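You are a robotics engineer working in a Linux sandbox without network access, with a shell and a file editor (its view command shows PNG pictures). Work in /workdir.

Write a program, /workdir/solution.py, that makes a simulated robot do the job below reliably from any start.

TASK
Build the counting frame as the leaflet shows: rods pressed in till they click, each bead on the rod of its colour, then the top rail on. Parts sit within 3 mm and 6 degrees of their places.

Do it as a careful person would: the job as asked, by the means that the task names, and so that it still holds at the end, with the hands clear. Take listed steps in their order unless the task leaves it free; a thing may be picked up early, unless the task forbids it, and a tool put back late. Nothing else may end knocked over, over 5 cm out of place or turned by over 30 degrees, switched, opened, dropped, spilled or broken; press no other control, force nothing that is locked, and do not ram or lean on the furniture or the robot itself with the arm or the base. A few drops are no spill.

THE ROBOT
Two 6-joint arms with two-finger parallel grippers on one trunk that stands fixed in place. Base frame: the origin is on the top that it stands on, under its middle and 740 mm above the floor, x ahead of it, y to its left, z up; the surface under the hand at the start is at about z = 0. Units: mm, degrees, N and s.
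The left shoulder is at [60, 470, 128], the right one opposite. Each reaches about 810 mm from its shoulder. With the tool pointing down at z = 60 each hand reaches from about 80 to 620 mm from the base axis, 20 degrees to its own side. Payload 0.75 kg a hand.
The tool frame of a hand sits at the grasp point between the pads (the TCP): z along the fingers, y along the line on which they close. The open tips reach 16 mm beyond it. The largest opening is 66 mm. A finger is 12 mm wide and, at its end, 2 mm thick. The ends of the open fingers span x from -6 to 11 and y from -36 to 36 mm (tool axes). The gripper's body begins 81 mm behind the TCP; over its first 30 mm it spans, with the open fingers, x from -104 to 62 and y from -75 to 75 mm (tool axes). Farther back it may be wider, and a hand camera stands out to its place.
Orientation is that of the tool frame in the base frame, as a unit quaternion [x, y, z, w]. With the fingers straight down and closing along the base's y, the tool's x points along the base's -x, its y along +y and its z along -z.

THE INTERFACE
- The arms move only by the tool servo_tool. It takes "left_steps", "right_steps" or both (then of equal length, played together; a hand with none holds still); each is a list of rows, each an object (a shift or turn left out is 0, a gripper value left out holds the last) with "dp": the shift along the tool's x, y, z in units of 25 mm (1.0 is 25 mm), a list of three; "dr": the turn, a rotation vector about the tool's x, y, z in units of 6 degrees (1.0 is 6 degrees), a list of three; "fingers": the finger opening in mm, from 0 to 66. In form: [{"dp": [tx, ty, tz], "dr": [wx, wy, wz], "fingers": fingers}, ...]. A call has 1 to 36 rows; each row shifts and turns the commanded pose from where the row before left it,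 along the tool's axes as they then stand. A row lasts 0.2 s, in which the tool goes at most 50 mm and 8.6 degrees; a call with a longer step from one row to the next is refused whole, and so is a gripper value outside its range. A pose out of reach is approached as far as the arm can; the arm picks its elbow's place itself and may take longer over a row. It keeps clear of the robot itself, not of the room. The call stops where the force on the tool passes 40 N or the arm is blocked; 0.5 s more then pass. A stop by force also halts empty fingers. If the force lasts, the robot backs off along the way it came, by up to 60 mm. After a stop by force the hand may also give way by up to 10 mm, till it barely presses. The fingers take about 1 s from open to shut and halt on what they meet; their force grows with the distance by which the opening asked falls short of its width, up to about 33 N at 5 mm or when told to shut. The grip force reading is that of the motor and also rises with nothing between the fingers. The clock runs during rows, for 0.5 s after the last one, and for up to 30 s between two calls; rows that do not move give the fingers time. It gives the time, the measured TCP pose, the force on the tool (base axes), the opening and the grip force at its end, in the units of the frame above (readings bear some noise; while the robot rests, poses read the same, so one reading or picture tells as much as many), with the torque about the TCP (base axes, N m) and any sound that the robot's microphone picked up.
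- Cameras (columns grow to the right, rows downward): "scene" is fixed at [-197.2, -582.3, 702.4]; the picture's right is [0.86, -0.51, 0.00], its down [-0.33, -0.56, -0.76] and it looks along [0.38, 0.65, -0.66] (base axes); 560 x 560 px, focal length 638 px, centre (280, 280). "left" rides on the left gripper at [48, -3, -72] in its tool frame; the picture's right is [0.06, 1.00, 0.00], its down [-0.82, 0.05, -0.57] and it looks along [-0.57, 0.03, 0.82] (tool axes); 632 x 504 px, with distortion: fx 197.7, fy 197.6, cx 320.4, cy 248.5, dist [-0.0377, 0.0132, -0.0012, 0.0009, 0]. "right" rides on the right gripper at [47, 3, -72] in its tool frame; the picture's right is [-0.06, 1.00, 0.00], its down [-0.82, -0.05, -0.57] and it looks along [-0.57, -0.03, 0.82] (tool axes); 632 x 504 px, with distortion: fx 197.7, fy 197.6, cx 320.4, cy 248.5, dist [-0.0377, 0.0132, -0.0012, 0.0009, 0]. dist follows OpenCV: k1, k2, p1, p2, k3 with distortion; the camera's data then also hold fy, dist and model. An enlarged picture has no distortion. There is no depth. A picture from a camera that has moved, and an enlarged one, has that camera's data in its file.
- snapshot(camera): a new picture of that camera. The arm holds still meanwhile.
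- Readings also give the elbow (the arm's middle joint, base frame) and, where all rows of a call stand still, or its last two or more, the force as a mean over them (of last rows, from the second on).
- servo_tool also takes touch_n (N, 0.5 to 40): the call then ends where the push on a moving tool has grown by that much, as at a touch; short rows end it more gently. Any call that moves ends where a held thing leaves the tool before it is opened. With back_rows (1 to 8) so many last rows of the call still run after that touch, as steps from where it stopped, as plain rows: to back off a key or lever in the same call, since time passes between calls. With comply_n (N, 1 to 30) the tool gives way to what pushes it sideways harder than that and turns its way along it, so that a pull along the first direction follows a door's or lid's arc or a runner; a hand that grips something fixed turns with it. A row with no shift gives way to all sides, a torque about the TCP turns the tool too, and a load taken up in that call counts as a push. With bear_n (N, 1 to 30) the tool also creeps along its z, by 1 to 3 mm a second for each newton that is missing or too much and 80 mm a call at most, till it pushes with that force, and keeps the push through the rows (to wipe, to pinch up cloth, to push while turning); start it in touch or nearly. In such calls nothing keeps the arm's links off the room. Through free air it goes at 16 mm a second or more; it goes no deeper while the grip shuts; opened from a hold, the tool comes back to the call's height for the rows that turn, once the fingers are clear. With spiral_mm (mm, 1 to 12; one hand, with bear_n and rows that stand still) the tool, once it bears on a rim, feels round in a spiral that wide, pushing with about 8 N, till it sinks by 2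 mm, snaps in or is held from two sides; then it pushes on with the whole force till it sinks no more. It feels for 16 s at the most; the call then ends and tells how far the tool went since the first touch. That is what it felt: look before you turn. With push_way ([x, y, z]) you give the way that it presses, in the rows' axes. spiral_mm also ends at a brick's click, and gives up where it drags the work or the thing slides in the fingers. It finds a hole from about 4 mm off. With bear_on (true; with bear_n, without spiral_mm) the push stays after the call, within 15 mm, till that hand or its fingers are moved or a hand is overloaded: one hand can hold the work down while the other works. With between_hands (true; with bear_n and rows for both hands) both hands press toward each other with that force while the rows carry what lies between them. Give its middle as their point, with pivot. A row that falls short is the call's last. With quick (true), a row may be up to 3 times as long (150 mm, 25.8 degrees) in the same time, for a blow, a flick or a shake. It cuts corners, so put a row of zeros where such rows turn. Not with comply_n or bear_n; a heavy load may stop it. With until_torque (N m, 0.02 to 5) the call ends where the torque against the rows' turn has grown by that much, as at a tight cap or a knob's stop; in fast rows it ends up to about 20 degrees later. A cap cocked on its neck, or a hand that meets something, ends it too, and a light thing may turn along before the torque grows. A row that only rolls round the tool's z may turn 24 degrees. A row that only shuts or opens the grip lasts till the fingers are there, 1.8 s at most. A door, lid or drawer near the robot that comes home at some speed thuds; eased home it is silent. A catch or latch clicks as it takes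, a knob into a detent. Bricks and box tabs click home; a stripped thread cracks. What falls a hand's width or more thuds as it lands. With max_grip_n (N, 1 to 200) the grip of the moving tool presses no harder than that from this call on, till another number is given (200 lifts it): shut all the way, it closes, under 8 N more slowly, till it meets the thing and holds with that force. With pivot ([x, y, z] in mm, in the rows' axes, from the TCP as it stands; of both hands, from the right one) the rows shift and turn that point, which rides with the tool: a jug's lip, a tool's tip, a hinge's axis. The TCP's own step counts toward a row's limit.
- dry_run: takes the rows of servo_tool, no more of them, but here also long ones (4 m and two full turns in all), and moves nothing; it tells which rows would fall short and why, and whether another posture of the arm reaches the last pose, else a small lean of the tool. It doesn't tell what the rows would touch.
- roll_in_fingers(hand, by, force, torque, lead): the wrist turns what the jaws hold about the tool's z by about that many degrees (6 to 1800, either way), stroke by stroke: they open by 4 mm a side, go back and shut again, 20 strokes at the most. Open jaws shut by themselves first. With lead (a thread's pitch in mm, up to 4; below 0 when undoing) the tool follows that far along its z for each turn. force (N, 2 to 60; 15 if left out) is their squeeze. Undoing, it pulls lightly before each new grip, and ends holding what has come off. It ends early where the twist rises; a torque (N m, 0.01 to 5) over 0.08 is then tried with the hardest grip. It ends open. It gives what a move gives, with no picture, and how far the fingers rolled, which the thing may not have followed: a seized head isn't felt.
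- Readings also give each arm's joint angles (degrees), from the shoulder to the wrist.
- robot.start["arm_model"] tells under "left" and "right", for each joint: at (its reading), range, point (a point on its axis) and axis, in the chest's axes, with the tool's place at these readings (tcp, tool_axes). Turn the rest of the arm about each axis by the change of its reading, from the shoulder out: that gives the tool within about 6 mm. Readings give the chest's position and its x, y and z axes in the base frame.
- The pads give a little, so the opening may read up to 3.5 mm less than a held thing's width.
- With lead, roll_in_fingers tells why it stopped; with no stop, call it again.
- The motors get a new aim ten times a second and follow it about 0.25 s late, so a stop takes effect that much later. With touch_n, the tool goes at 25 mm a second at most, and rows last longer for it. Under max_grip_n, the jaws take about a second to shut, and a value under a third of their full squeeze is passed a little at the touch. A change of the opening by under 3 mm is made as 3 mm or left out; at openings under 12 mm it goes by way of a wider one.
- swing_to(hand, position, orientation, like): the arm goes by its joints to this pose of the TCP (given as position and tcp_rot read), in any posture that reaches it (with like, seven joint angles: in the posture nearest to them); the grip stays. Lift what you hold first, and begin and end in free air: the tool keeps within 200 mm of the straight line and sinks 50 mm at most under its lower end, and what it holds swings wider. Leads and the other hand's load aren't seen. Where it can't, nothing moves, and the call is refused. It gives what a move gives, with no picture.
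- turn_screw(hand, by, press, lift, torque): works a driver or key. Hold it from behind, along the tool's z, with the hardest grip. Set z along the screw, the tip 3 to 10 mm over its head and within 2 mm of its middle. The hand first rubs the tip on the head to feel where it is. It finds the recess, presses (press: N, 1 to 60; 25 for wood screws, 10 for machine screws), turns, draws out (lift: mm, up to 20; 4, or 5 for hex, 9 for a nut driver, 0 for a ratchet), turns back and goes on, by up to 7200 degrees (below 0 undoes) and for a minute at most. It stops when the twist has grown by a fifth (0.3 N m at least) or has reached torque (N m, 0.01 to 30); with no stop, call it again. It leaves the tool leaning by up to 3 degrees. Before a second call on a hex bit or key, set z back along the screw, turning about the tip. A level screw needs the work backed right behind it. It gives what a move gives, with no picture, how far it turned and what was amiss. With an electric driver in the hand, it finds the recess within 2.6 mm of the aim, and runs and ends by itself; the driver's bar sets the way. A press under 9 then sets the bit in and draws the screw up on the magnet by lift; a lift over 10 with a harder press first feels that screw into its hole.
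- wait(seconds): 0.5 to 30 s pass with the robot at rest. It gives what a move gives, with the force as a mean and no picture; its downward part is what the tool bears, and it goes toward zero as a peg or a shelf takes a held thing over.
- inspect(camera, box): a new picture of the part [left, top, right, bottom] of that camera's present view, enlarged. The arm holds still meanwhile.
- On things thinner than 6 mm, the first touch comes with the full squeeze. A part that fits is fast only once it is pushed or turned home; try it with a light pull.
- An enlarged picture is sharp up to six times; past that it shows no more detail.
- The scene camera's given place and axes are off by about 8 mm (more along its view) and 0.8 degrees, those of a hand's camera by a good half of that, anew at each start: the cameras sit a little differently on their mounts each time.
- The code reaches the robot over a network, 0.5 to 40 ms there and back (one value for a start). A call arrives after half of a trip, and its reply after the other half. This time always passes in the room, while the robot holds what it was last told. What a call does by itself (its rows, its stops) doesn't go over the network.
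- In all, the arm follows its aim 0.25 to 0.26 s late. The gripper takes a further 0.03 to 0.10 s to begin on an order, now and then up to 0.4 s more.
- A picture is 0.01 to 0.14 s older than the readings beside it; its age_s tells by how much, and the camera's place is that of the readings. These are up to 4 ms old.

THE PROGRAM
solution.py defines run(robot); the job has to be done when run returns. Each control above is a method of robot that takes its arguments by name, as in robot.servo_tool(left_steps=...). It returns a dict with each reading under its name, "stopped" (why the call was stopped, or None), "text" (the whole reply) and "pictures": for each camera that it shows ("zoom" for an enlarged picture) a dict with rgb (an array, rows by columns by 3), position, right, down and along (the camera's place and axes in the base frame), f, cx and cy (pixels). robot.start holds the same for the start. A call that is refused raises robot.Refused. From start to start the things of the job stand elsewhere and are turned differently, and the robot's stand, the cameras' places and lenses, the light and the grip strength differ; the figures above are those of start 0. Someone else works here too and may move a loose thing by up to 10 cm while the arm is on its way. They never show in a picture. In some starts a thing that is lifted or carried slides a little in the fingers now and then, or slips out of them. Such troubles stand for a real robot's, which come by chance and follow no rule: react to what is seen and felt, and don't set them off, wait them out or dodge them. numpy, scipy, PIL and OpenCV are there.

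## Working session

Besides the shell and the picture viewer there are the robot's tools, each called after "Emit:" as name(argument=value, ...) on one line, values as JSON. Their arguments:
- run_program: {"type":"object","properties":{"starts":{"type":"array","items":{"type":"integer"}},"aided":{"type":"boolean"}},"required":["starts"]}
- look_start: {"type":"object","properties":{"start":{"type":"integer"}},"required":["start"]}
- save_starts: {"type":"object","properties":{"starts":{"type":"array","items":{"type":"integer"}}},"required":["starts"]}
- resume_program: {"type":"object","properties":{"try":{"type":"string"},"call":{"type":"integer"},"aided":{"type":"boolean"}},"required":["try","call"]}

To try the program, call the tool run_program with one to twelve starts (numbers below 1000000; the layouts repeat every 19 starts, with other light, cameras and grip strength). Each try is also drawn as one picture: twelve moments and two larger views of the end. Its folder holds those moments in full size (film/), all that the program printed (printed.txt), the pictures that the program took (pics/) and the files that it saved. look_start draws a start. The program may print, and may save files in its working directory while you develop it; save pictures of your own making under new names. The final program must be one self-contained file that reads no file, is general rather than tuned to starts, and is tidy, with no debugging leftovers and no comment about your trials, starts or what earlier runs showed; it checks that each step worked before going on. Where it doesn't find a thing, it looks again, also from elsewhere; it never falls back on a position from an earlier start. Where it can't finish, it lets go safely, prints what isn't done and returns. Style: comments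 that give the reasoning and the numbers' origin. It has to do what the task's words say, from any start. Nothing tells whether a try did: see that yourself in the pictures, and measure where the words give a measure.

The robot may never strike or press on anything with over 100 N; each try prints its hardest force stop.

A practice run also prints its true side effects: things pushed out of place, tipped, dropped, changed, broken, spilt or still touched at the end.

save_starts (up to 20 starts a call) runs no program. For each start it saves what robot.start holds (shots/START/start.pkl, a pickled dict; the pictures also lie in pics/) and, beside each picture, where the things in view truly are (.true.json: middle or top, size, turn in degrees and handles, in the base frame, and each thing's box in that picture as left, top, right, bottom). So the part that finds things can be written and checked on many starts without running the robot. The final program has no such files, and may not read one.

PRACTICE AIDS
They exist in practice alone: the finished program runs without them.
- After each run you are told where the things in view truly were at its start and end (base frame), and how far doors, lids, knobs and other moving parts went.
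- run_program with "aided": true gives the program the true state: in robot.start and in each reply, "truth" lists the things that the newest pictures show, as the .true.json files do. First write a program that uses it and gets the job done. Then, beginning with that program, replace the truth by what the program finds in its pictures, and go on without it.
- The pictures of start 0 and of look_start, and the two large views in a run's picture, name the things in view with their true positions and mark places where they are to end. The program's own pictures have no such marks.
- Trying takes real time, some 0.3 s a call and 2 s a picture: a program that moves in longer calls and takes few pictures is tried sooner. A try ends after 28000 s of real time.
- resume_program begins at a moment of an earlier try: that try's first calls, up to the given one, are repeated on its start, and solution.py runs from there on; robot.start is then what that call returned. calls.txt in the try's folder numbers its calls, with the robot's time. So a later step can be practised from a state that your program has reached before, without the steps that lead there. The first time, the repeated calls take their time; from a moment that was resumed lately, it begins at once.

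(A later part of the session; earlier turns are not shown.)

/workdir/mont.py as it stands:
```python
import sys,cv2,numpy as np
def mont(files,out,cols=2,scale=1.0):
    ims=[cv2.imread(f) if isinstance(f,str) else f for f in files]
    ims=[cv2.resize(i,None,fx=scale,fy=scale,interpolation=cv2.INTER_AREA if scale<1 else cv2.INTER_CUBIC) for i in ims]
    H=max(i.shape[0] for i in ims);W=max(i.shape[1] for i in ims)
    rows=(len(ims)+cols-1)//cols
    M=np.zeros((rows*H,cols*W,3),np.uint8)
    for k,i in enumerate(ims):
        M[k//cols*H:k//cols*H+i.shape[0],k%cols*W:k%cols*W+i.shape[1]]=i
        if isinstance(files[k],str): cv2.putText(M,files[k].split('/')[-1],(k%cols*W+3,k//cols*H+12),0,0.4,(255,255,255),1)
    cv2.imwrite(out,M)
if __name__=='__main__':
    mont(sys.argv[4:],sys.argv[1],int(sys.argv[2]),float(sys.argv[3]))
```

```bash
cd /workdir && cat src/70_calibrate.py src/75_plan.py
```

```text
# ---------------------------------------------------------------- calibration

def sight_base(picture, near=(250, 50), span=350):
    """Pose of the base as a camera of uncertain pose sees it, or None."""
    score, guess = BASE.seek([picture], near, span)
    if score > 0.4:
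        fits = [Fit(picture, BASE.outline, way, (30, 30, 20, 5, 5, 8), 8) for way in BASE.ways(guess)]
        fit = max(fits, key=lambda fit: fit.support + 0.2 * dots_seen(picture, fit.pose))
        if fit.support > 0.8:
            return Fit(picture, BASE.outline, fit.pose, (30, 30, 30, 8, 8, 8), 2).pose
    return None


def calibration_views(hand, base, count):
    """Postures that show the whole base and differ as much as can be."""
    low, high = np.array([-90, -45, -5, -70, 30, -130]), np.array([90, 50, 125, 70, 120, 130])
    low, high = np.maximum(low, hand.chain.limits[:, 0] + 8), np.minimum(high, hand.chain.limits[:, 1] - 8)
    q = np.random.default_rng(0).uniform(low, high, (60000, 6))
    tools = hand.tool_at(q)
    ray = base[:3, 3] - (tools @ hand.mount)[:, :3, 3]
    good = (hand.sees(tools, apply(base, BASE.corners * [1.15, 1.3, 1])) & hand.chain.in_range(q, 4)
            & (angle_between(ray, -UP) < 42) & (np.linalg.norm(ray, axis=1) < 560) & (tools[:, 2, 3] > 180)
            & (angle_between(tools[:, :3, 2], -UP) < 45) & (hand.sign * tools[:, 1, 3] > -130))
    q = q[good]
    q = q[hand.gap(q) > 2 * MARGIN] if len(q) else q
    chosen = [hand.q]
    for _ in range(min(count, len(q))):
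        apart = np.linalg.norm((q[:, None] - chosen) * [1, 1, 1, 1, 1, 0.5], axis=2).min(1)
        chosen.append(q[apart.argmax()])
    return sorted(chosen[1:], key=lambda view: view[5])   # the wrist's roll is the slow joint


def adjust(hand, sights, base, doubt):
    """Find the joints' zeros, the camera's seat, the arm's stand and the base's
    place from sights of the base, each a pair of joint readings and the base's
    pose in the camera. doubt says how well base is known (mm and degrees).
    Gives the base's pose and each sight's miss in mm."""
    q, seen = (np.array(column) for column in zip(*sights))
    foot = pose(pos=hand.chain.shoulder * [1, 1, 0])
    # How far each unknown usually is from its drawn value, in the order of parts().
    spread = np.r_[[1] * 3, [3] * 3, [4] * 3, [0.4] * 3, 6, 6, 1, 0.6, 0.6, doubt]

    def parts(x):
        stand = foot @ nudge(np.r_[x[12:17], 0]) @ inv(foot)
        return x[:6], hand.drawn_mount @ nudge(x[6:12]), stand, base @ flat(*x[17:])

    def misses(x):
        zero, mount, stand, place = parts(x)
        error = inv(place) @ stand @ hand.chain.forward(q + zero) @ mount @ seen
        middle = BASE.holes[1]
        return np.hstack([(error @ np.append(middle, 1))[:, :3] - middle, 3 * turn_of(error[:, :3, :3])])

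    def cost(x):
        return np.r_[misses(x).ravel() / 0.35, x / spread]   # sights scatter by 0.35 mm and 0.12 degrees

    x = least_squares(cost, np.zeros(20), x_scale=spread).x
    hand.zero, hand.mount, hand.stand, place = parts(x)
    hand.whole.camera = hand.mount
    return place, np.abs(misses(x)).max(1)


def calibrate(hand, base, known):
    """The fingertips lie up to 6 degrees from where they are read, mostly because
    each joint's zero is off. Sights of the base from several sides bring that
    down to about half a mm. Gives the base's pose; if that is known, it is kept,
    so that both arms agree on where things are."""
    sights, found, miss = [], base, None
    doubt = (0.3, 0.3, 0.1) if known else (100, 100, 30)
    for q in calibration_views(hand, base, 8):
        hand.travel(hand.tool_at(q))
        picture = hand.look(apply(found, BASE.corners), margin=45 if len(sights) < 2 else 20)
        place = sight_base(picture, found[:2, 3], 170)
        if place is not None:
            sights.append((hand.q, inv(picture.camera) @ place))
            found, miss = adjust(hand, sights, base, doubt)
    while len(sights) > 5 and miss.max() > 1.2:   # leave out a sight that disagrees with the others
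        del sights[miss.argmax()]
        found, miss = adjust(hand, sights, base, doubt)
    if len(sights) < 5 or miss.max() > 2.5:
        raise Trouble(f"the {hand.side} hand's sights of the base don't agree")
    return found

# ------------------------------------------------------------------- planning

ROD_TOP = BASE.size[2] - ROD.sunk + ROD.size[2]


class Step:
    """One part to be put on the base. Heights are those of its underside: where
    it meets its counterpart, where it is let go and where it is to end."""

    def __init__(self, shape, hole, meets, ends, free=None, colour=None):
        self.shape, self.hole, self.colour = shape, hole, colour
        self.meets, self.ends, self.free = meets, ends, free or ends
        self.rise = max(shape.clear, meets + 20 - self.free)   # from there up to where the hand takes aim

    def seat(self, base, height):
        return base @ pose(pos=(BASE.holes[self.hole][0], 0, height))

    def __str__(self):
        what = f"{self.colour} bead" if self.colour else self.shape.name
        return what + ("" if self.shape is RAIL else f" at the {ROD_COLOURS[self.hole]} dot")


def leaflet_steps():
    """The steps in the leaflet's order. A bead is let go 60 mm up at the lowest,
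    which keeps the camera above the rods; it slides the last 32 mm."""
    top, steps = BASE.size[2], []
    steps += [Step(ROD, hole, top, top - ROD.sunk) for hole in range(3)]
    for colour, count in BEADS.items():
        for ends in top + BEAD.size[2] * np.arange(count):
            steps.append(Step(BEAD, ROD_COLOURS.index(colour), ROD_TOP, ends, max(60, ends + 3), colour))
    return steps + [Step(RAIL, 1, ROD_TOP, top - ROD.sunk + ROD.shoulder)]


def ease(hand, tools, part, rise, least):
    """How well the hand can work on a part at each of these poses, coming from
    rise above it: room to spare (15 mm at most) less the strain on the joints.
    It is -inf out of reach or with less than the least room."""
    q = np.array([hand.joints_for(shifted(tools, UP * rise * share)) for share in (0, 0.5, 1)])
    good, score = hand.chain.in_range(q, 4).all(0), np.full(len(tools), -np.inf)
    if good.any():
        q = q[:, good]
        gap = np.min([hand.gap(level, part.shape.opening, part) for level in q], 0)
        # The wrist is stiffest unrolled, and a nearly straight elbow has no reach to spare.
        strain = np.abs(q[0][:, [3, 5]]) @ [0.06, 0.03] + 0.4 * np.maximum(0, 36 - q[2, :, 2])
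        score[good] = np.where(gap > least, np.minimum(gap, 15) - strain, -np.inf)
    return score


def best_pick(hand, part, lean):
    """Ease of the best way to take a part, the part's pose turned to suit that
    way, and the pose it will have in the tool."""
    shape = part.shape
    ways = shape.ways(part.place)
    tools = ways @ shape.grasp(lean)
    # Leaning, a fingertip's corner comes lower; it has to stay 2.5 mm off what the part lies on.
    tips = np.array([(x, y * (shape.opening / 2 + 2), 16, 1) for x in (-6, 6) for y in (-1, 1)])
    rise = np.maximum(0, apply(part.place, shape.corners)[:, 2].min() + 2.5 - (tools @ tips.T)[:, 2].min(1))
    tools = shifted(tools, np.outer(rise, UP))
    score = np.where(rise < 7, ease(hand, tools, part, shape.clear, 2), -np.inf)
    best = score.argmax()
    return score[best], ways[best], inv(tools[best]) @ ways[best]


def best_drop(hand, part, held, goal, rise):
    """Ease of the best way to bring a held part to its goal, and the goal turned to suit that way."""
    ways = part.shape.ways(goal)
    score = ease(hand, ways @ inv(held), part, rise, 2 if goal[2, 3] < 5 else 6)
    return score.max(), ways[score.argmax()]


def best_carry(hands, parts, goal, rise):
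    """The easiest way to bring one of these parts to a goal: hand, part, its
    turned pose and its pose in the tool. None if there is no way."""
    best, plan = -np.inf, None
    for lean in sorted(parts[0].shape.leans, key=abs):
        cost = 0.4 * abs(lean)
        if best > 30 - cost:
            break
        for hand in hands:
            for part in parts:
                picking, way, held = best_pick(hand, part, lean)
                if picking + 15 - cost > best:
                    score = picking + best_drop(hand, part, held, goal, rise)[0] - cost
                    if score > best:
                        best, plan = score, (hand, part, way, held)
    return plan


def free_spots(room, hands, shape):
    """Poses on the bare mat with room for a part and the fingers round it,
    those first that both arms reach best."""
    grid = [flat(x, y, yaw) for x in range(80, 481, 25) for y in range(-300, 301, 25)
            for yaw in ((0,) if shape.is_round else (0, 45, 90, 135))]
    gaps = room.gap(np.array([apply(place, shape.cloud) for place in grid]))

    def drawback(entry):
        return max(np.linalg.norm((entry[0][:3, 3] - hand.chain.shoulder)[:2]) for hand in hands) - min(entry[1], 70)

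    return [place for place, gap in sorted(zip(grid, gaps), key=drawback) if gap > 25]
```

```bash
cd /workdir && cat src/80_job.py; cat dev/log.py dev/lib.py dev/mp.py
```

```text
# -------------------------------------------------------------------- the job

# Where the left hand looks round from: x, y, heading and lean, 330 mm up; the
# right hand does so mirrored. The second set is for what the first didn't show.
STATIONS = ([(80, 230, 0, -8), (260, 230, 0, 0), (370, 230, 0, 18)],
            [(150, 120, -60, 10), (300, 150, -45, 15), (160, 260, 90, 0), (330, 330, 45, 10)])


class Job:
    def __init__(self, robot):
        self.room = Room()
        self.hands = [Hand(robot, side, self.room) for side in ("left", "right")]
        self.todo = leaflet_steps()
        self.base = self.block = None
        self.built = {}   # the parts on the base, by their steps

    # ---- knowing where things are

    def loose(self, shape, colour=None):
        return [part for part in self.room.parts if part.shape is shape and part.colour == colour
                and part.held is None and part not in self.built.values()]

    def set_base(self, place):
        self.base.place = place
        for step, part in self.built.items():
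            part.place = step.seat(place, step.ends)

    def call_on(self, hand):
        """Only one hand is over the table at a time."""
        for other in self.hands:
            if other is not hand:
                other.park()

    def views(self, stations):
        for hand in self.hands:
            self.call_on(hand)
            for x, y, heading, lean in stations:
                goal = pose(downward(hand.sign * heading, lean), (x, hand.sign * y, 330))
                if hand.reaches(goal) and hand.gap(hand.joints_for(goal))[0] > MARGIN:
                    hand.travel(goal)
                    yield hand.look()

    def get_ready(self):
        """Until the table has been looked over, the hands stay above the tallest
        thing on it, the leaflet."""
        self.room.put("unseen", flat(500, 0, 0), (800, 1000, 270))
        sights = (sight_base(picture) for stations in STATIONS for picture in self.views(stations))
        place = next((sight for sight in sights if sight is not None), None)
        if place is None:
            raise Trouble("the base isn't to be seen")
        place = flat(*place[:2, 3], yaw_of(place))
        for hand in self.hands:
            self.call_on(hand)
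            place = calibrate(hand, place, known=hand is not self.hands[0])
        self.base = Part(BASE, place)

    def survey(self):
        """Find everything afresh; from more places if the next part doesn't show."""
        pictures, step = [], self.todo[0]
        for stations in STATIONS:
            pictures += self.views(stations)
            base, leaflet, tray = find_board(pictures, BASE), find_leaflet(pictures), find_tray(pictures)
            if base is None or leaflet is None:
                continue
            self.room.boxes.pop("unseen", None)
            self.room.put_leaflet(leaflet)
            if tray is not None:
                self.room.put_tray(tray)
            self.set_base(base)
            held = [hand.part for hand in self.hands if hand.part]
            self.room.parts = [self.base, *self.built.values(), *held]
            self.room.parts += self.find_loose(pictures)
            if held or self.loose(step.shape, step.colour):
                return
        raise Trouble(f"no {step}, or the base or the leaflet, is to be seen")

    def find_loose(self, pictures):
        found = [Part(board, place) for board in (BLOCK, RAIL) if (place := find_board(pictures, board)) is not None]
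        boards = [self.base, *found]
        for block in (part for part in boards if part.shape is BLOCK):
            feet = [block.place @ pose(pos=hole - UP * (ROD.sunk + 1)) for hole in BLOCK.holes]
            found += [Part(ROD, foot) for foot in feet if rod_stands(pictures, foot)]
        holes = apply(self.base.place, BASE.holes)
        for colour in BEADS:
            found += [Part(BEAD, place, colour) for place in find_beads(pictures, colour, boards)
                      if np.linalg.norm(holes[:, :2] - place[:2, 3], axis=1).min() > 15]
        return found

    def check_unmoved(self, picture):
        """Someone may have moved a thing: then the mat shows where it was."""
        for part in self.room.parts:
            if isinstance(part.shape, Board) and part.held is None and part.place[2, 3] < 5:
                if part.shape.shows(picture, part.place, "mat") > 0.2:
                    raise Trouble(f"the {part} isn't where it was")

    def locate(self, hand, part):
        """Take a close look at a part that should be under the hand."""
        picture = hand.look(apply(part.place, part.shape.corners))
        fit = part.shape.fit(picture, part.place)
        if fit is None:
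            raise Trouble(f"the {part} isn't where it was")
        return fit

    def measure_grip(self, hand):
        """A part shifts as the fingers shut and may slide on the way, so see how it sits in them."""
        part = hand.part
        shape, guess = part.shape, hand.tool @ part.held
        picture = hand.look(apply(guess, shape.corners), margin=6)
        fit = Fit(picture, shape.held_outline, guess, (4, 1, 4, 1.5, 5, 0.01 if shape.is_round else 1.5), 3,
                  UP * shape.grip_height)
        if fit.support > 0.4:
            part.held = inv(hand.tool) @ fit.pose
        return fit

    # ---- handling parts

    def pick(self, hand, part, way, held):
        shape, part.place = part.shape, way
        self.call_on(hand)
        hand.grip(shape.opening, rest=0)
        hand.travel(shifted(way @ inv(held), UP * shape.clear), self.check_unmoved)
        fit = self.locate(hand, part)
        part.place = fit.pose if shape is ROD else levelled(fit, UP * shape.size[2], fit.pose[2, 3])
        goal = part.place @ inv(held)
        hand.shift(shifted(goal, UP * 3), touch_n=20)
        hand.trim(goal, (0, 0, PAD), within=0.8)
        hand.grip(0, rest=2)
        if not hand.holds(shape):
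            hand.grip(shape.opening)
            raise Trouble(f"the fingers didn't shut on the {part}")
        hand.part, part.held = part, held
        hand.shift(shifted(hand.tool, UP * shape.clear))

    def let_go(self, hand, place, rise):
        part, above = hand.part, shifted(hand.tool, UP * rise)
        hand.relax()
        hand.grip(part.shape.opening, rest=2)
        hand.part, part.held, part.place = None, None, place
        hand.shift(above)

    def lay_aside(self, hand, spot):
        part = hand.part
        _, way = best_drop(hand, part, part.held, spot, part.shape.clear)
        hand.travel(shifted(way @ inv(part.held), UP * part.shape.clear), self.check_unmoved)
        self.measure_grip(hand)
        goal = way @ inv(part.held)
        hand.shift(shifted(goal, UP * 5))
        hand.lower(goal, part.held[:3, 3], 5, short=-1)
        self.let_go(hand, way, part.shape.clear)

    def fetch(self, step):
        """Take up a part for this step. Where neither hand reaches both the part and
        the base, one lays it on the mat for the other."""
        parts, goal = self.loose(step.shape, step.colour), step.seat(self.base.place, step.free)
        if not parts:
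            raise Trouble(f"no {step} is left")
        plan = best_carry(self.hands, parts, goal, step.rise)
        if plan is None and step.shape is not ROD:
            for spot in free_spots(self.room, self.hands, step.shape)[:12]:
                first = best_carry(self.hands, parts, spot, step.shape.clear)
                if first and best_carry(self.hands, [Part(step.shape, spot)], goal, step.rise):
                    self.pick(*first)
                    self.lay_aside(first[0], spot)
                    plan = best_carry(self.hands, [first[1]], goal, step.rise)
                    break
        if plan is None:
            raise Trouble(f"the {step} is out of reach")
        self.pick(*plan)
        return plan[0]

    def aim(self, hand, step):
        """The tool's pose for letting the part go, from fresh looks at the base and the part."""
        part = hand.part
        score, way = best_drop(hand, part, part.held, step.seat(self.base.place, step.free), step.rise)
        if score == -np.inf:
            raise Trouble(f"the {step} can't be put on as it is held")
        own = inv(self.base.place) @ way
        hand.travel(shifted(way @ inv(part.held), UP * step.rise), self.check_unmoved)
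        self.set_base(levelled(self.locate(hand, self.base), BASE.holes[step.hole]))
        self.measure_grip(hand)
        return self.base.place @ own @ inv(part.held)

    def thread(self, hand, step):
        """Bring the held part into its hole or onto its rod, lifting it and taking
        aim again when it catches. Gives the tool's pose for letting go."""
        for _ in range(4):
            goal = self.aim(hand, step)
            # A bead is on once it is past the rod's shoulder; the rod and the rail go on to their seats.
            level = max(step.free, step.meets - 22)
            inside, point = shifted(goal, UP * (level - step.free)), hand.part.held[:3, 3]
            ready = hand.lifted(inside, point, step.meets + 3 - level)
            hand.shift(shifted(ready, UP * 2))
            hand.trim(ready, point)
            if hand.lower(inside, point, 12, short=0 if step.shape is BEAD else 5) < 2:
                return goal
            hand.shift(shifted(goal, UP * step.rise))
        raise Trouble(f"the {step} catches each time")

    def mount(self, hand, step):
        part, goal = hand.part, self.thread(hand, step)
        if step.shape is BEAD:
            hand.shift(goal)
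        elif step.shape is ROD:
            hand.lower(goal, part.held[:3, 3], 26, short=-5)
        else:
            hand.lower(goal, part.held[:3, 3], 12, short=-5)
        self.let_go(hand, step.seat(self.base.place, step.ends), step.rise)
        self.set_base(levelled(self.locate(hand, self.base), BASE.holes[step.hole]))
        part.place = step.seat(self.base.place, step.ends)
        self.check_built(hand, step, part)
        self.built[step] = part

    def check_built(self, hand, step, part):
        if step.shape is ROD and not hand.clicked:
            raise Trouble(f"the {step} didn't click")
        self.locate(hand, part)

    def do(self, step):
        hand = next((hand for hand in self.hands if hand.part), None) or self.fetch(step)
        self.call_on(hand)
        self.mount(hand, step)

    def work(self):
        failures, surveyed = 0, False
        while self.todo and failures < 3:
            try:
                if self.base is None:
                    self.get_ready()
                if not surveyed:
                    self.survey()
                self.do(self.todo[0])
                self.todo.pop(0)
                failures, surveyed = 0, True
            except Trouble as trouble:
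                print(f"Looking again: {trouble}.")
                failures, surveyed = failures + 1, False


def run(robot):
    job = Job(robot)
    job.work()
    for hand in job.hands:
        hand.park()
    print("Not done: " + ", ".join(map(str, job.todo)) + "." if job.todo else "The counting frame is built.")

# ---- dev logging
import pickle,sys,traceback
np.set_printoptions(precision=2,suppress=True,linewidth=200)
PICS=[]; CTX=[]
import builtins
_LOG=[]
def print(*a,**k):
    t=' '.join(map(str,a)); _LOG.append(t)
    if not t.startswith((' ','STEP','survey','ready')): builtins.print(t)
def _wrap(cls,name,after=None,before=None):
    f=getattr(cls,name)
    def g(self,*a,**k):
        CTX.append(name)
        if before: before(self,*a,**k)
        try: r=f(self,*a,**k)
        finally: CTX.pop()
        if after: after(self,r,*a,**k)
        return r
    setattr(cls,name,g)
def _look(self,p,*a,**k):
    PICS.append(dict(tag='/'.join(c for c in CTX if c not in('do','mount','fetch','thread','travel')),rgb=(p.rgb*255).clip(0,255).astype(np.uint8),focal=p.focal,centre=p.centre,lens=p.lens,camera=p.camera,tool=self.tool,side=self.side,q=self.q))
_wrap(Hand,'look',_look)
def _loc(self,f,hand,part):
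    d=inv(part.place)@f.pose; PICS[-1].update(fit=f.pose,guess=part.place,shape=part.shape.name,colour=part.colour)
    print(f'   [{len(PICS)-1}] locate {part}: sup {f.support:.2f} d',d[:3,3],turn_of(d[:3,:3]))
def _loc0(self,hand,part): self._last=(part.place,part.shape.name)
_wrap(Job,'locate',_loc)
def _mg0(self,hand): hand._held0=hand.part.held
def _mg(self,f,hand):
    g=hand.tool@hand._held0; d=inv(g)@f.pose; h=UP*hand.part.shape.grip_height; PICS[-1].update(fit=f.pose,guess=g,shape=hand.part.shape.name,colour=hand.part.colour,held=True)
    print(f'   [{len(PICS)-1}] grip: sup {f.support:.2f} d',apply(d,h)-h,turn_of(d[:3,:3]),'tip',d[:3,3],'w',hand.width,'g',hand.reply[hand.side+'_finger_force'])
_wrap(Job,'measure_grip',_mg,_mg0)
def _trim(self,r,goal,point=(0,0,0),**k): print('   trim',r,apply(self.tool,point)-apply(goal,point),turn_of(self.tool[:3,:3]@goal[:3,:3].T))
_wrap(Arm,'trim',_trim)
def _low0(self,*a,**k): self._tr=[]
def _low(self,r,goal,pt,force,short=0):
    print(f'   lower {r:.1f} click {self.clicked} F',self.force,'lat/z/Fz/est:',' '.join(f'{np.linalg.norm((apply(t,pt)-apply(goal,pt))[:2]):.1f}/{(apply(t,pt)-apply(goal,pt))[2]:.0f}/{F[2]:.0f}/{e:.0f}' for t,F,e in self._tr),'tilt',turn_of(self.tool[:3,:3]@goal[:3,:3].T))
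MOVES=[]
def _fol0(self,path,**k): self._q0=self.q
def _fol(self,r,path,**k): MOVES.append(dict(side=self.side,ctx=list(CTX),q0=self._q0,path=path[-3:],q=self.q,cmd=self.command,ok=r,held=bool(self.part)))
_wrap(Arm,'follow',_fol,_fol0)
_wrap(Arm,'lower',_low,_low0)
def _send(self,r,*a,**k):
    if CTX and 'lower' in CTX: self._tr.append((self.tool,self.force,(self.command[1]-self.q[1]-self.lag(self.q)[1,1])*4600/np.linalg.norm((self.tool[:3,3]-self.chain.shoulder)[:2])))
    t=[l for l in self.reply['text'].split('\n') if 'heard' in l or 'reach' in l]
    if not r or t: print('   !! send',CTX,r,self.reply['stopped'],t,'t',self.reply['t'],self.tool[:3,3])
_wrap(Arm,'send',_send)
_wrap(Job,'do',before=lambda s,st:print('STEP',st,'t',max(h.reply['t'] for h in s.hands)))
_wrap(Job,'pick',before=lambda s,h,p,way,held:print(f'  pick {p} {h.side} lean {angle_between(held[:3,2],-UP):.0f} at',way[:3,3],h.joints_for(way@inv(held)).round(0)))
_wrap(Job,'survey',lambda s,r:print('survey:',[(str(p),p.place[:3,3].round(0).tolist()) for p in s.room.parts if p not in s.built.values()]))
_wrap(Job,'get_ready',lambda s,r:print('ready',[(h.zero.round(1).tolist()) for h in s.hands],s.base.place[:2,3],yaw_of(s.base.place)))
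for n in('shift','travel'): _wrap(Hand,n)
for n in('aim','check_built','lay_aside','let_go','thread','mount','fetch'): _wrap(Job,n)
_run=run
def run(robot):
    try: _run(robot)
    except Exception: print(traceback.format_exc())
    finally:
        open('log.txt','w').write('\n'.join(_LOG)+'\n')
        for e in PICS: e['jpg']=cv2.imencode('.jpg',e.pop('rgb')[...,::-1],[cv2.IMWRITE_JPEG_QUALITY,97])[1]
        pickle.dump(PICS,open('pics.pkl','wb')); pickle.dump(MOVES,open('moves.pkl','wb'))
import glob,pickle,sys
exec(''.join(open(f).read() for f in sorted(glob.glob('/workdir/src/*.py'))))
np.set_printoptions(precision=2,suppress=True,linewidth=200)
class Fake:
    def __init__(s,start): s.start=start
def camof(d): return pose(Rotation.from_matrix(np.array([d[k] for k in('right','down','along')]).T).as_matrix(),d['position'])
def bgr(p): return np.ascontiguousarray((np.clip(p.rgb,0,1)*255).astype(np.uint8)[...,::-1])
def draw(im,p,f,outline,k=1):
    P,T=outline(apply(inv(f.pose),p.camera[:3,3]))
    h=getattr(f,'hits',np.zeros(len(P),bool))
    if len(h)!=len(P): h=np.zeros(len(P),bool)
    for u,ok in zip((p.pixel(apply(f.pose,P))+.5)*k-.5,h):
        if np.abs(u).max()<5000: cv2.circle(im,tuple((u*16).round().astype(int).tolist()),16,(0,255,0) if ok else (255,0,255),-1,cv2.LINE_AA,4)
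    return im
def classes(p):
    im=np.zeros(p.rgb.shape,np.uint8)
    for c,col in dict(mat=(0,90,0),wood=(40,120,200),red=(0,0,255),blue=(255,0,0),yellow=(0,255,255),paper=(255,255,255)).items(): im[p.mask(c)]=col
    return im
sys.path.insert(0,'/workdir')
from mont import mont
def topic(e,cam=None):
    return Picture(dict(rgb=e['rgb'],f=e['focal'][0],fy=e['focal'][1],cx=e['centre'][0]+.5,cy=e['centre'][1]+.5,dist=e['lens']),e['camera'] if cam is None else cam,1)
def load(run): return pickle.load(open(f'/workdir/runs/{run}/pics.pkl','rb'))
def load(run):
    E=pickle.load(open(f'/workdir/runs/{run}/pics.pkl','rb'))
    for e in E:
        if 'jpg' in e: e['rgb']=np.ascontiguousarray(cv2.imdecode(e['jpg'],1)[...,::-1])
    return E
SH={s.name:s for s in(BASE,BLOCK,RAIL,ROD,BEAD)}
from lib import *
P=load(sys.argv[1].split('/')[-1]); sel=sys.argv[4:]; ims=[]
def chosen(i,e):
    for s in sel:
        if '-' in s and s[0].isdigit():
            a,b=s.split('-')
            if int(a)<=i<=int(b): return True
        elif s==str(i) or (not s.isdigit() and s in e['tag']): return True
    return not sel
for i,e in enumerate(P):
    if not chosen(i,e): continue
    im=np.ascontiguousarray(e['rgb'][...,::-1])
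    if 'fit' in e:
        class F: pose=e['fit']
        sh=SH[e['shape']]; draw(im,topic(e),F,sh.held_outline if e.get('held') else sh.outline)
    cv2.putText(im,f"{i} {e['tag']}",(5,20),0,0.7,(255,255,255),2); ims.append(im)
mont(ims,'/workdir/v/a.png',int(sys.argv[2]),float(sys.argv[3]))
```

```bash
cd /workdir && ls runs | tail -20; cat runs/017_start10/log.txt | cut -c1-400; cat dev/t16.py
```

```text
009_start16
009_start2
009_start9
010_start0
010_start7
010_start9
011_start7
012_start7
012_start9
013_start7
014_start0
014_start12
014_start16
014_start18
014_start2
014_start9
015_start3
016_start3
017_start10
017_start3
Looking again: the right hand finds no free way.
ready [[-0.0, 0.4, 0.0, 1.8, -1.3, -1.1], [-0.5, -0.1, 0.0, -0.4, 0.1, -3.3]] [210.19  91.79] -140.49168970896125
survey: [('base', [210.0, 92.0, 0.0]), ('rod block', [325.0, 363.0, 0.0]), ('top rail', [145.0, 354.0, 0.0]), ('rod', [331.0, 314.0, 7.0]), ('rod', [325.0, 363.0, 7.0]), ('rod', [318.0, 413.0, 7.0]), ('red bead', [200.0, -166.0, 4.0]), ('red bead', [298.0, -253.0, 4.0]), ('red bead', [270.0, -125.0, 4.0]), ('blue bead', [185.0, -220.0, 4.0]), ('blue bead', [331.0, -142.0, 3.0]), ('yellow bead', [2
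STEP rod at the red dot t 146.9
  pick rod left lean 0 at [331.18 313.91   7.  ] [ 30.  -3. 119.  -2.  66. -36.]
   [36] locate rod: sup 0.98 d [-0.44 -0.46  0.08] [-0.01 -0.26 -0.  ]
   trim True [-0.28  0.09  0.79] [0.23 0.13 0.1 ]
   [38] locate base: sup 0.98 d [-0.06 -0.54  0.13] [-0.08 -0.    0.03]
   [39] grip: sup 0.93 d [ 0.01  0.02 -0.74] [ 0.07 -0.15  0.  ] tip [ 0.22  0.13 -0.74] w 8.6 g 25.5
   trim True [-0.59  0.35  0.04] [-1.17 -0.93 -1.38]
   lower -1.1 click False F [ 2.8 -1.3  5.6] lat/z/Fz/est: 0.2/22/4/2 0.5/20/5/2 0.1/18/6/2 1.1/16/6/5 1.6/11/6/4 1.6/7/6/4 1.5/4/6/3 tilt [-2.26 -1.56 -1.34]
   !! send ['do', 'mount', 'lower'] True None ['heard: snap'] t 193.2 [255.23 135.63 102.08]
   lower 5.5 click True F [ 3.2 -6.4 16.7] lat/z/Fz/est: 1.6/2/2/1 0.3/2/7/4 0.1/1/11/7 0.4/1/14/11 0.4/0/17/14 tilt [-2.28 -1.76 -1.43]
   [40] locate base: sup 0.96 d [-0.62 -1.7  -0.04] [-0.07 -0.06  1.39]
   [41] locate rod: sup 0.98 d [-0.05 -0.05  0.18] [ 0.1  -0.09  0.  ]
STEP rod at the blue dot t 197.6
  pick rod left lean 0 at [324.56 363.47   7.  ] [ 22.  -8. 124.  -2.  65. -44.]
   [42] locate rod: sup 0.95 d [-0.64 -1.4  -0.15] [-0.01 -0.77  0.  ]
   trim True [-0.68  0.5  -0.26] [ 0.55  0.56 -0.99]
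Looking again: the rod block isn't where it was.
survey: [('base', [210.0, 94.0, 0.0]), ('rod', [323.0, 364.0, 7.0]), ('rod block', [320.0, 365.0, 0.0]), ('top rail', [145.0, 353.0, 0.0]), ('rod', [326.0, 316.0, 7.0]), ('rod', [320.0, 365.0, 7.0]), ('rod', [314.0, 415.0, 7.0]), ('red bead', [199.0, -166.0, 4.0]), ('red bead', [297.0, -253.0, 4.0]), ('red bead', [270.0, -125.0, 4.0]), ('blue bead', [185.0, -220.0, 4.0]), ('blue bead', [331.0, -14
STEP rod at the blue dot t 233.7
   [51] locate base: sup 0.94 d [-0.04 -0.01 -0.05] [-0.05 -0.04 -0.  ]
   [52] grip: sup 0.90 d [ 0.32  0.03 -0.25] [0.04 0.08 0.  ] tip [ 0.2   0.1  -0.25] w 8.6 g 26.1
   trim True [0.55 0.74 0.21] [-2.17 -1.1  -0.84]
   lower 0.6 click False F [ 0.8 -4.8 15.6] lat/z/Fz/est: 0.6/23/6/3 1.1/19/6/2 1.0/15/6/1 0.8/14/5/2 0.3/11/6/3 1.7/8/8/5 0.3/7/12/9 0.3/6/16/12 tilt [-4.01 -1.71 -1.04]
   lower 0.5 click False F [ 2.7 -9.9 25.5] lat/z/Fz/est: 0.4/5/8/3 0.4/5/12/7 0.5/5/14/11 1.1/4/19/14 1.7/2/22/18 1.5/1/24/21 0.3/-1/24/24 1.3/-4/26/28 tilt [-4.51 -1.85 -1.53]
   [53] locate base: sup 0.91 d [-0.68 -1.77  0.03] [ 0.01 -0.03  0.28]
Looking again: the rod at the blue dot didn't click.
survey: [('base', [209.0, 96.0, 0.0]), ('rod block', [320.0, 365.0, 0.0]), ('top rail', [144.0, 354.0, 0.0]), ('rod', [320.0, 365.0, 7.0]), ('rod', [315.0, 415.0, 7.0]), ('red bead', [200.0, -166.0, 4.0]), ('red bead', [297.0, -254.0, 4.0]), ('red bead', [270.0, -125.0, 3.0]), ('blue bead', [185.0, -220.0, 4.0]), ('blue bead', [331.0, -142.0, 3.0]), ('yellow bead', [261.0, -181.0, 3.0]), ('yellow 
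STEP rod at the blue dot t 295.0
  pick rod left lean 0 at [320.19 365.4    7.  ] [ 22.  -9. 125.  -2.  65. -46.]
Looking again: the rod isn't where it was.
Not done: rod at the blue dot, rod at the yellow dot, red bead at the red dot, red bead at the red dot, red bead at the red dot, blue bead at the blue dot, blue bead at the blue dot, yellow bead at the yellow dot, yellow bead at the yellow dot, yellow bead at the yellow dot, yellow bead at the yellow dot, top rail.
from lib import *
M=pickle.load(open(f'runs/{sys.argv[1]}/moves.pkl','rb'))
for m in M[int(sys.argv[2]):int(sys.argv[3])]:
    t=m['path'][-1]; p=m['path'][-2] if len(m['path'])>1 else m['q0']
    print(m['side'][0],'/'.join(m['ctx'][-3:-1]).ljust(16),'q',t.round(0),'last',(t-p).round(1),'err',(m['q']-t).round(2),'cmd-q',(m['cmd']-m['q']).round(2))
```

```bash
cd /workdir && cat runs/017_start3/log.txt | cut -c1-300 | head -60; ls runs/017_start3
```

```text
ready [[-0.0, 0.1, 0.1, 0.6, 0.9, -1.7], [-0.9, -0.2, 0.2, 2.2, 0.9, 3.7]] [221.66  32.27] -3.1610226965950208
survey: [('base', [222.0, 32.0, 0.0]), ('rod block', [249.0, 237.0, 0.0]), ('top rail', [111.0, 266.0, 0.0]), ('rod', [257.0, 187.0, 7.0]), ('rod', [249.0, 237.0, 7.0]), ('rod', [242.0, 286.0, 7.0]), ('red bead', [242.0, -216.0, 4.0]), ('red bead', [161.0, -226.0, 4.0]), ('red bead', [217.0, -344.0,
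STEP rod at the red dot t 93.4
  pick rod left lean 0 at [257.15 187.43   7.  ] [ 55.   3. 112.  -1.  64. -10.]
   [24] locate rod: sup 1.00 d [-0.35 -0.62  0.25] [-0.04  0.21 -0.  ]
   trim True [-0.68 -0.48  0.85] [ 0.17  0.31 -0.25]
   [26] locate base: sup 0.94 d [-0.4   0.24  0.35] [-0.   -0.    0.01]
   [27] grip: sup 0.91 d [-0.36 -0.2  -0.25] [ 0.63 -0.48  0.  ] tip [ 0.33  0.71 -0.24] w 8.6 g 33.3
   trim True [-0.28  0.47  0.5 ] [-0.    0.16  0.09]
   lower -0.2 click False F [0.5 0.7 3.2] lat/z/Fz/est: 2.3/23/4/3 0.6/20/3/2 0.8/16/4/1 0.9/14/2/1 0.8/12/4/2 0.4/9/1/1 0.3/8/3/2 0.6/5/3/2 tilt [-0.48  0.07  0.01]
   !! send ['do', 'mount', 'lower'] True None ['heard: snap'] t 136.3 [159.3   35.07 102.01]
   lower 5.8 click True F [-0.9  1.8 15.8] lat/z/Fz/est: 0.9/3/4/0 1.0/2/3/3 1.2/2/8/6 1.1/2/9/8 1.2/2/11/12 1.3/1/16/14 tilt [-0.5  -0.04  0.03]
   [28] locate base: sup 0.95 d [-0.57 -0.67  0.06] [0.01 0.03 0.45]
   [29] locate rod: sup 1.00 d [-0.2   0.39  0.32] [0.21 0.12 0.  ]
STEP rod at the blue dot t 140.6
  pick rod left lean 0 at [249.49 236.84   7.  ] [ 51.  -5. 121.  -1.  63. -14.]
   [30] locate rod: sup 0.98 d [-0.63 -0.8   0.21] [-0.02  0.14  0.  ]
   trim True [-0.39  0.23 -0.95] [0.27 0.36 0.  ]
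   [32] locate base: sup 0.89 d [ 0.14 -0.04  0.2 ] [ 0.07 -0.04  0.  ]
   [33] grip: sup 0.93 d [-0.1  -0.22  1.23] [ 0.6  -0.48  0.  ] tip [0.58 0.64 1.24] w 8.6 g 33.0
   trim True [-0.36  0.09 -0.03] [-0.02 -0.02  0.01]
   lower 0.5 click False F [ 0.3 -0.9  3.5] lat/z/Fz/est: 1.7/22/2/3 0.6/18/2/2 0.5/14/3/1 0.2/13/4/2 0.6/9/3/1 0.7/6/2/0 1.8/6/4/3 tilt [-0.95 -0.59 -0.18]
   !! send ['do', 'mount', 'lower'] True None ['heard: snap'] t 170.3 [220.31  30.91 100.22]
   lower 5.5 click True F [ 1.5 -5.7 18.3] lat/z/Fz/est: 1.2/4/0/1 0.7/2/2/2 0.9/2/6/4 1.2/1/10/7 1.7/1/14/10 1.6/1/15/13 1.3/0/18/15 tilt [-0.51 -0.53 -0.18]
   [34] locate base: sup 0.89 d [-0.54 -0.9   0.3 ] [ 0.04 -0.02 -0.26]
   [35] locate rod: sup 1.00 d [-0.03  0.25  0.29] [0.23 0.03 0.  ]
STEP rod at the yellow dot t 174.8
  pick rod left lean 0 at [241.83 286.25   7.  ] [ 45. -13. 129.  -1.  62.  -4.]
   [36] locate rod: sup 0.98 d [-1.17 -0.04  0.24] [-0.   0.2  0. ]
   trim True [-1.01 -0.17  0.29] [0.28 0.42 0.38]
   [38] locate base: sup 0.87 d [ 0.11 -0.09  0.08] [ 0.08 -0.03  0.02]
   [39] grip: sup 0.91 d [ 0.07 -0.2   0.08] [ 0.19 -0.64 -0.  ] tip [0.98 0.08 0.09] w 8.6 g 33.2
   trim True [-0.08  0.13  0.55] [ 0.18 -0.19  0.12]
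   lower -1.6 click False F [0.  2.1 2. ] lat/z/Fz/est: 2.1/23/3/2 1.3/19/-1/1 0.6/17/4/2 0.9/13/0/0 1.4/9/-2/-1 0.6/8/2/1 0.9/7/3/2 0.6/3/2/2 tilt [ 0.04 -0.41  0.14]
   !! send ['do', 'mount', 'lower'] True None ['heard: snap'] t 204.9 [281.91  26.66 101.33]
   lower 5.4 click True F [-1.6  4.8 15.6] lat/z/Fz/est: 0.8/2/-0/2 0.8/2/7/4 0.9/2/9/7 1.1/1/10/10 1.0/1/14/13 0.4/0/16/16 tilt [ 0.13 -0.32  0.17]
   [40] locate base: sup 0.87 d [-1.01  0.11  0.3 ] [ 0.1  -0.02 -0.05]
   [41] locate rod: sup 1.00 d [0.   0.21 0.25] [0.27 0.03 0.  ]
STEP red bead at the red dot t 209.1
  pick red bead right lean 0 at [ 242.35 -215.72    3.85] [ 55.   6. 125.  -2.  48.  -9.]
   [43] locate red bead: sup 1.00 d [ 0.65 -0.23  0.35] [-0.05 -0.65  0.  ]
   trim True [0.08 0.37 0.86] [-0.04  0.22  0.05]
   [44] locate base: sup 0.63 d [ 0.59 -0.16 -0.02] [-0.08 -0.    0.04]
   [45] grip: sup 0.86 d [-0.33  0.11 -0.71] [-0.1  -1.71  0.  ] tip [-0.11  0.09 -0.7 ] w 32.2 g 33.4
   trim True [-0.56 -0.29  0.01] [-0.45  0.03  0.18]
   lower -1.0 click False F [-1.3 -8.2 -1.2] lat/z/Fz/est: 0.5/22/-3/1 0.3/20/2/-0 0.6/16/-5/-2 0.6/15/5/-1 1.1/15/5/2 1.7/8/-3/-1 0.6/7/-1/0 1.2/6/5/3 1.3/-1/-1/-2 tilt [-1.08  0.16  0.19]
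   [46] locate base: sup 0.74 d [-0.13  0.49 -0.27] [-0.05  0.04 -0.23]
   [47] locate red bead: sup 0.73 d [-0.    0.2   0.58] [ 0.34  0.76 -0.  ]
STEP red bead at the red dot t 246.0
  pick red bead right lean 0 at [ 161.4  -226.16    3.98] [ 68.  -1. 135.  -2.  46. -56.]
   [49] locate red bead: sup 1.00 d [ 0.14 -1.01  0.25] [-0.12 -0.56 -0.  ]
   trim True [-0.41  0.3   0.28] [-0.28  0.3  -0.2 ]
   [50] locate base: sup 0.63 d [-0.12 -0.33 -0.09] [-0.09 -0.02 -0.04]
   [51] grip: sup 0.85 d [-0.21  0.16  0.04] [-0.22 -1.72 -0.  ] tip [0.01 0.13 0.04] w 32.2 g 33.2
   trim True [-0.2  -0.54 -0.85] [-0.75  0.29 -0.09]
   lower -5.0 click False F [ -2.4 -13.2  -2.2] lat/z/Fz/est: 0.3/23/0/1 0.9/18/-3/-0 0.7/13/-5/-2 0.6/11/-4/-1 0.7/10/-0/0 0.9/6/-3/-0 0.5/2/-1/-2 0.7/2/2/1 1.2/1/2/3 1.3/-5/-2/-0 tilt [-1.46  0.52 -0.03]
   [52] locate base: sup 0.75 d [-0.43  0.43 -0.25] [-0.06  0.07 -0.34]
   [53] locate red bead: sup 0.82 d [-0.34 -0.18  0.52] [ 0.09 -0.19 -0.  ]
STEP red bead at the red dot t 281.7
  pick red bead right lean 10 at [ 217.46 -344.3     3.85] [ 45. -19. 153. -11.  36.  32.]
calls.txt
film
film.png
log.txt
moves.pkl
pics
pics.pkl
printed.txt
solution.py
```

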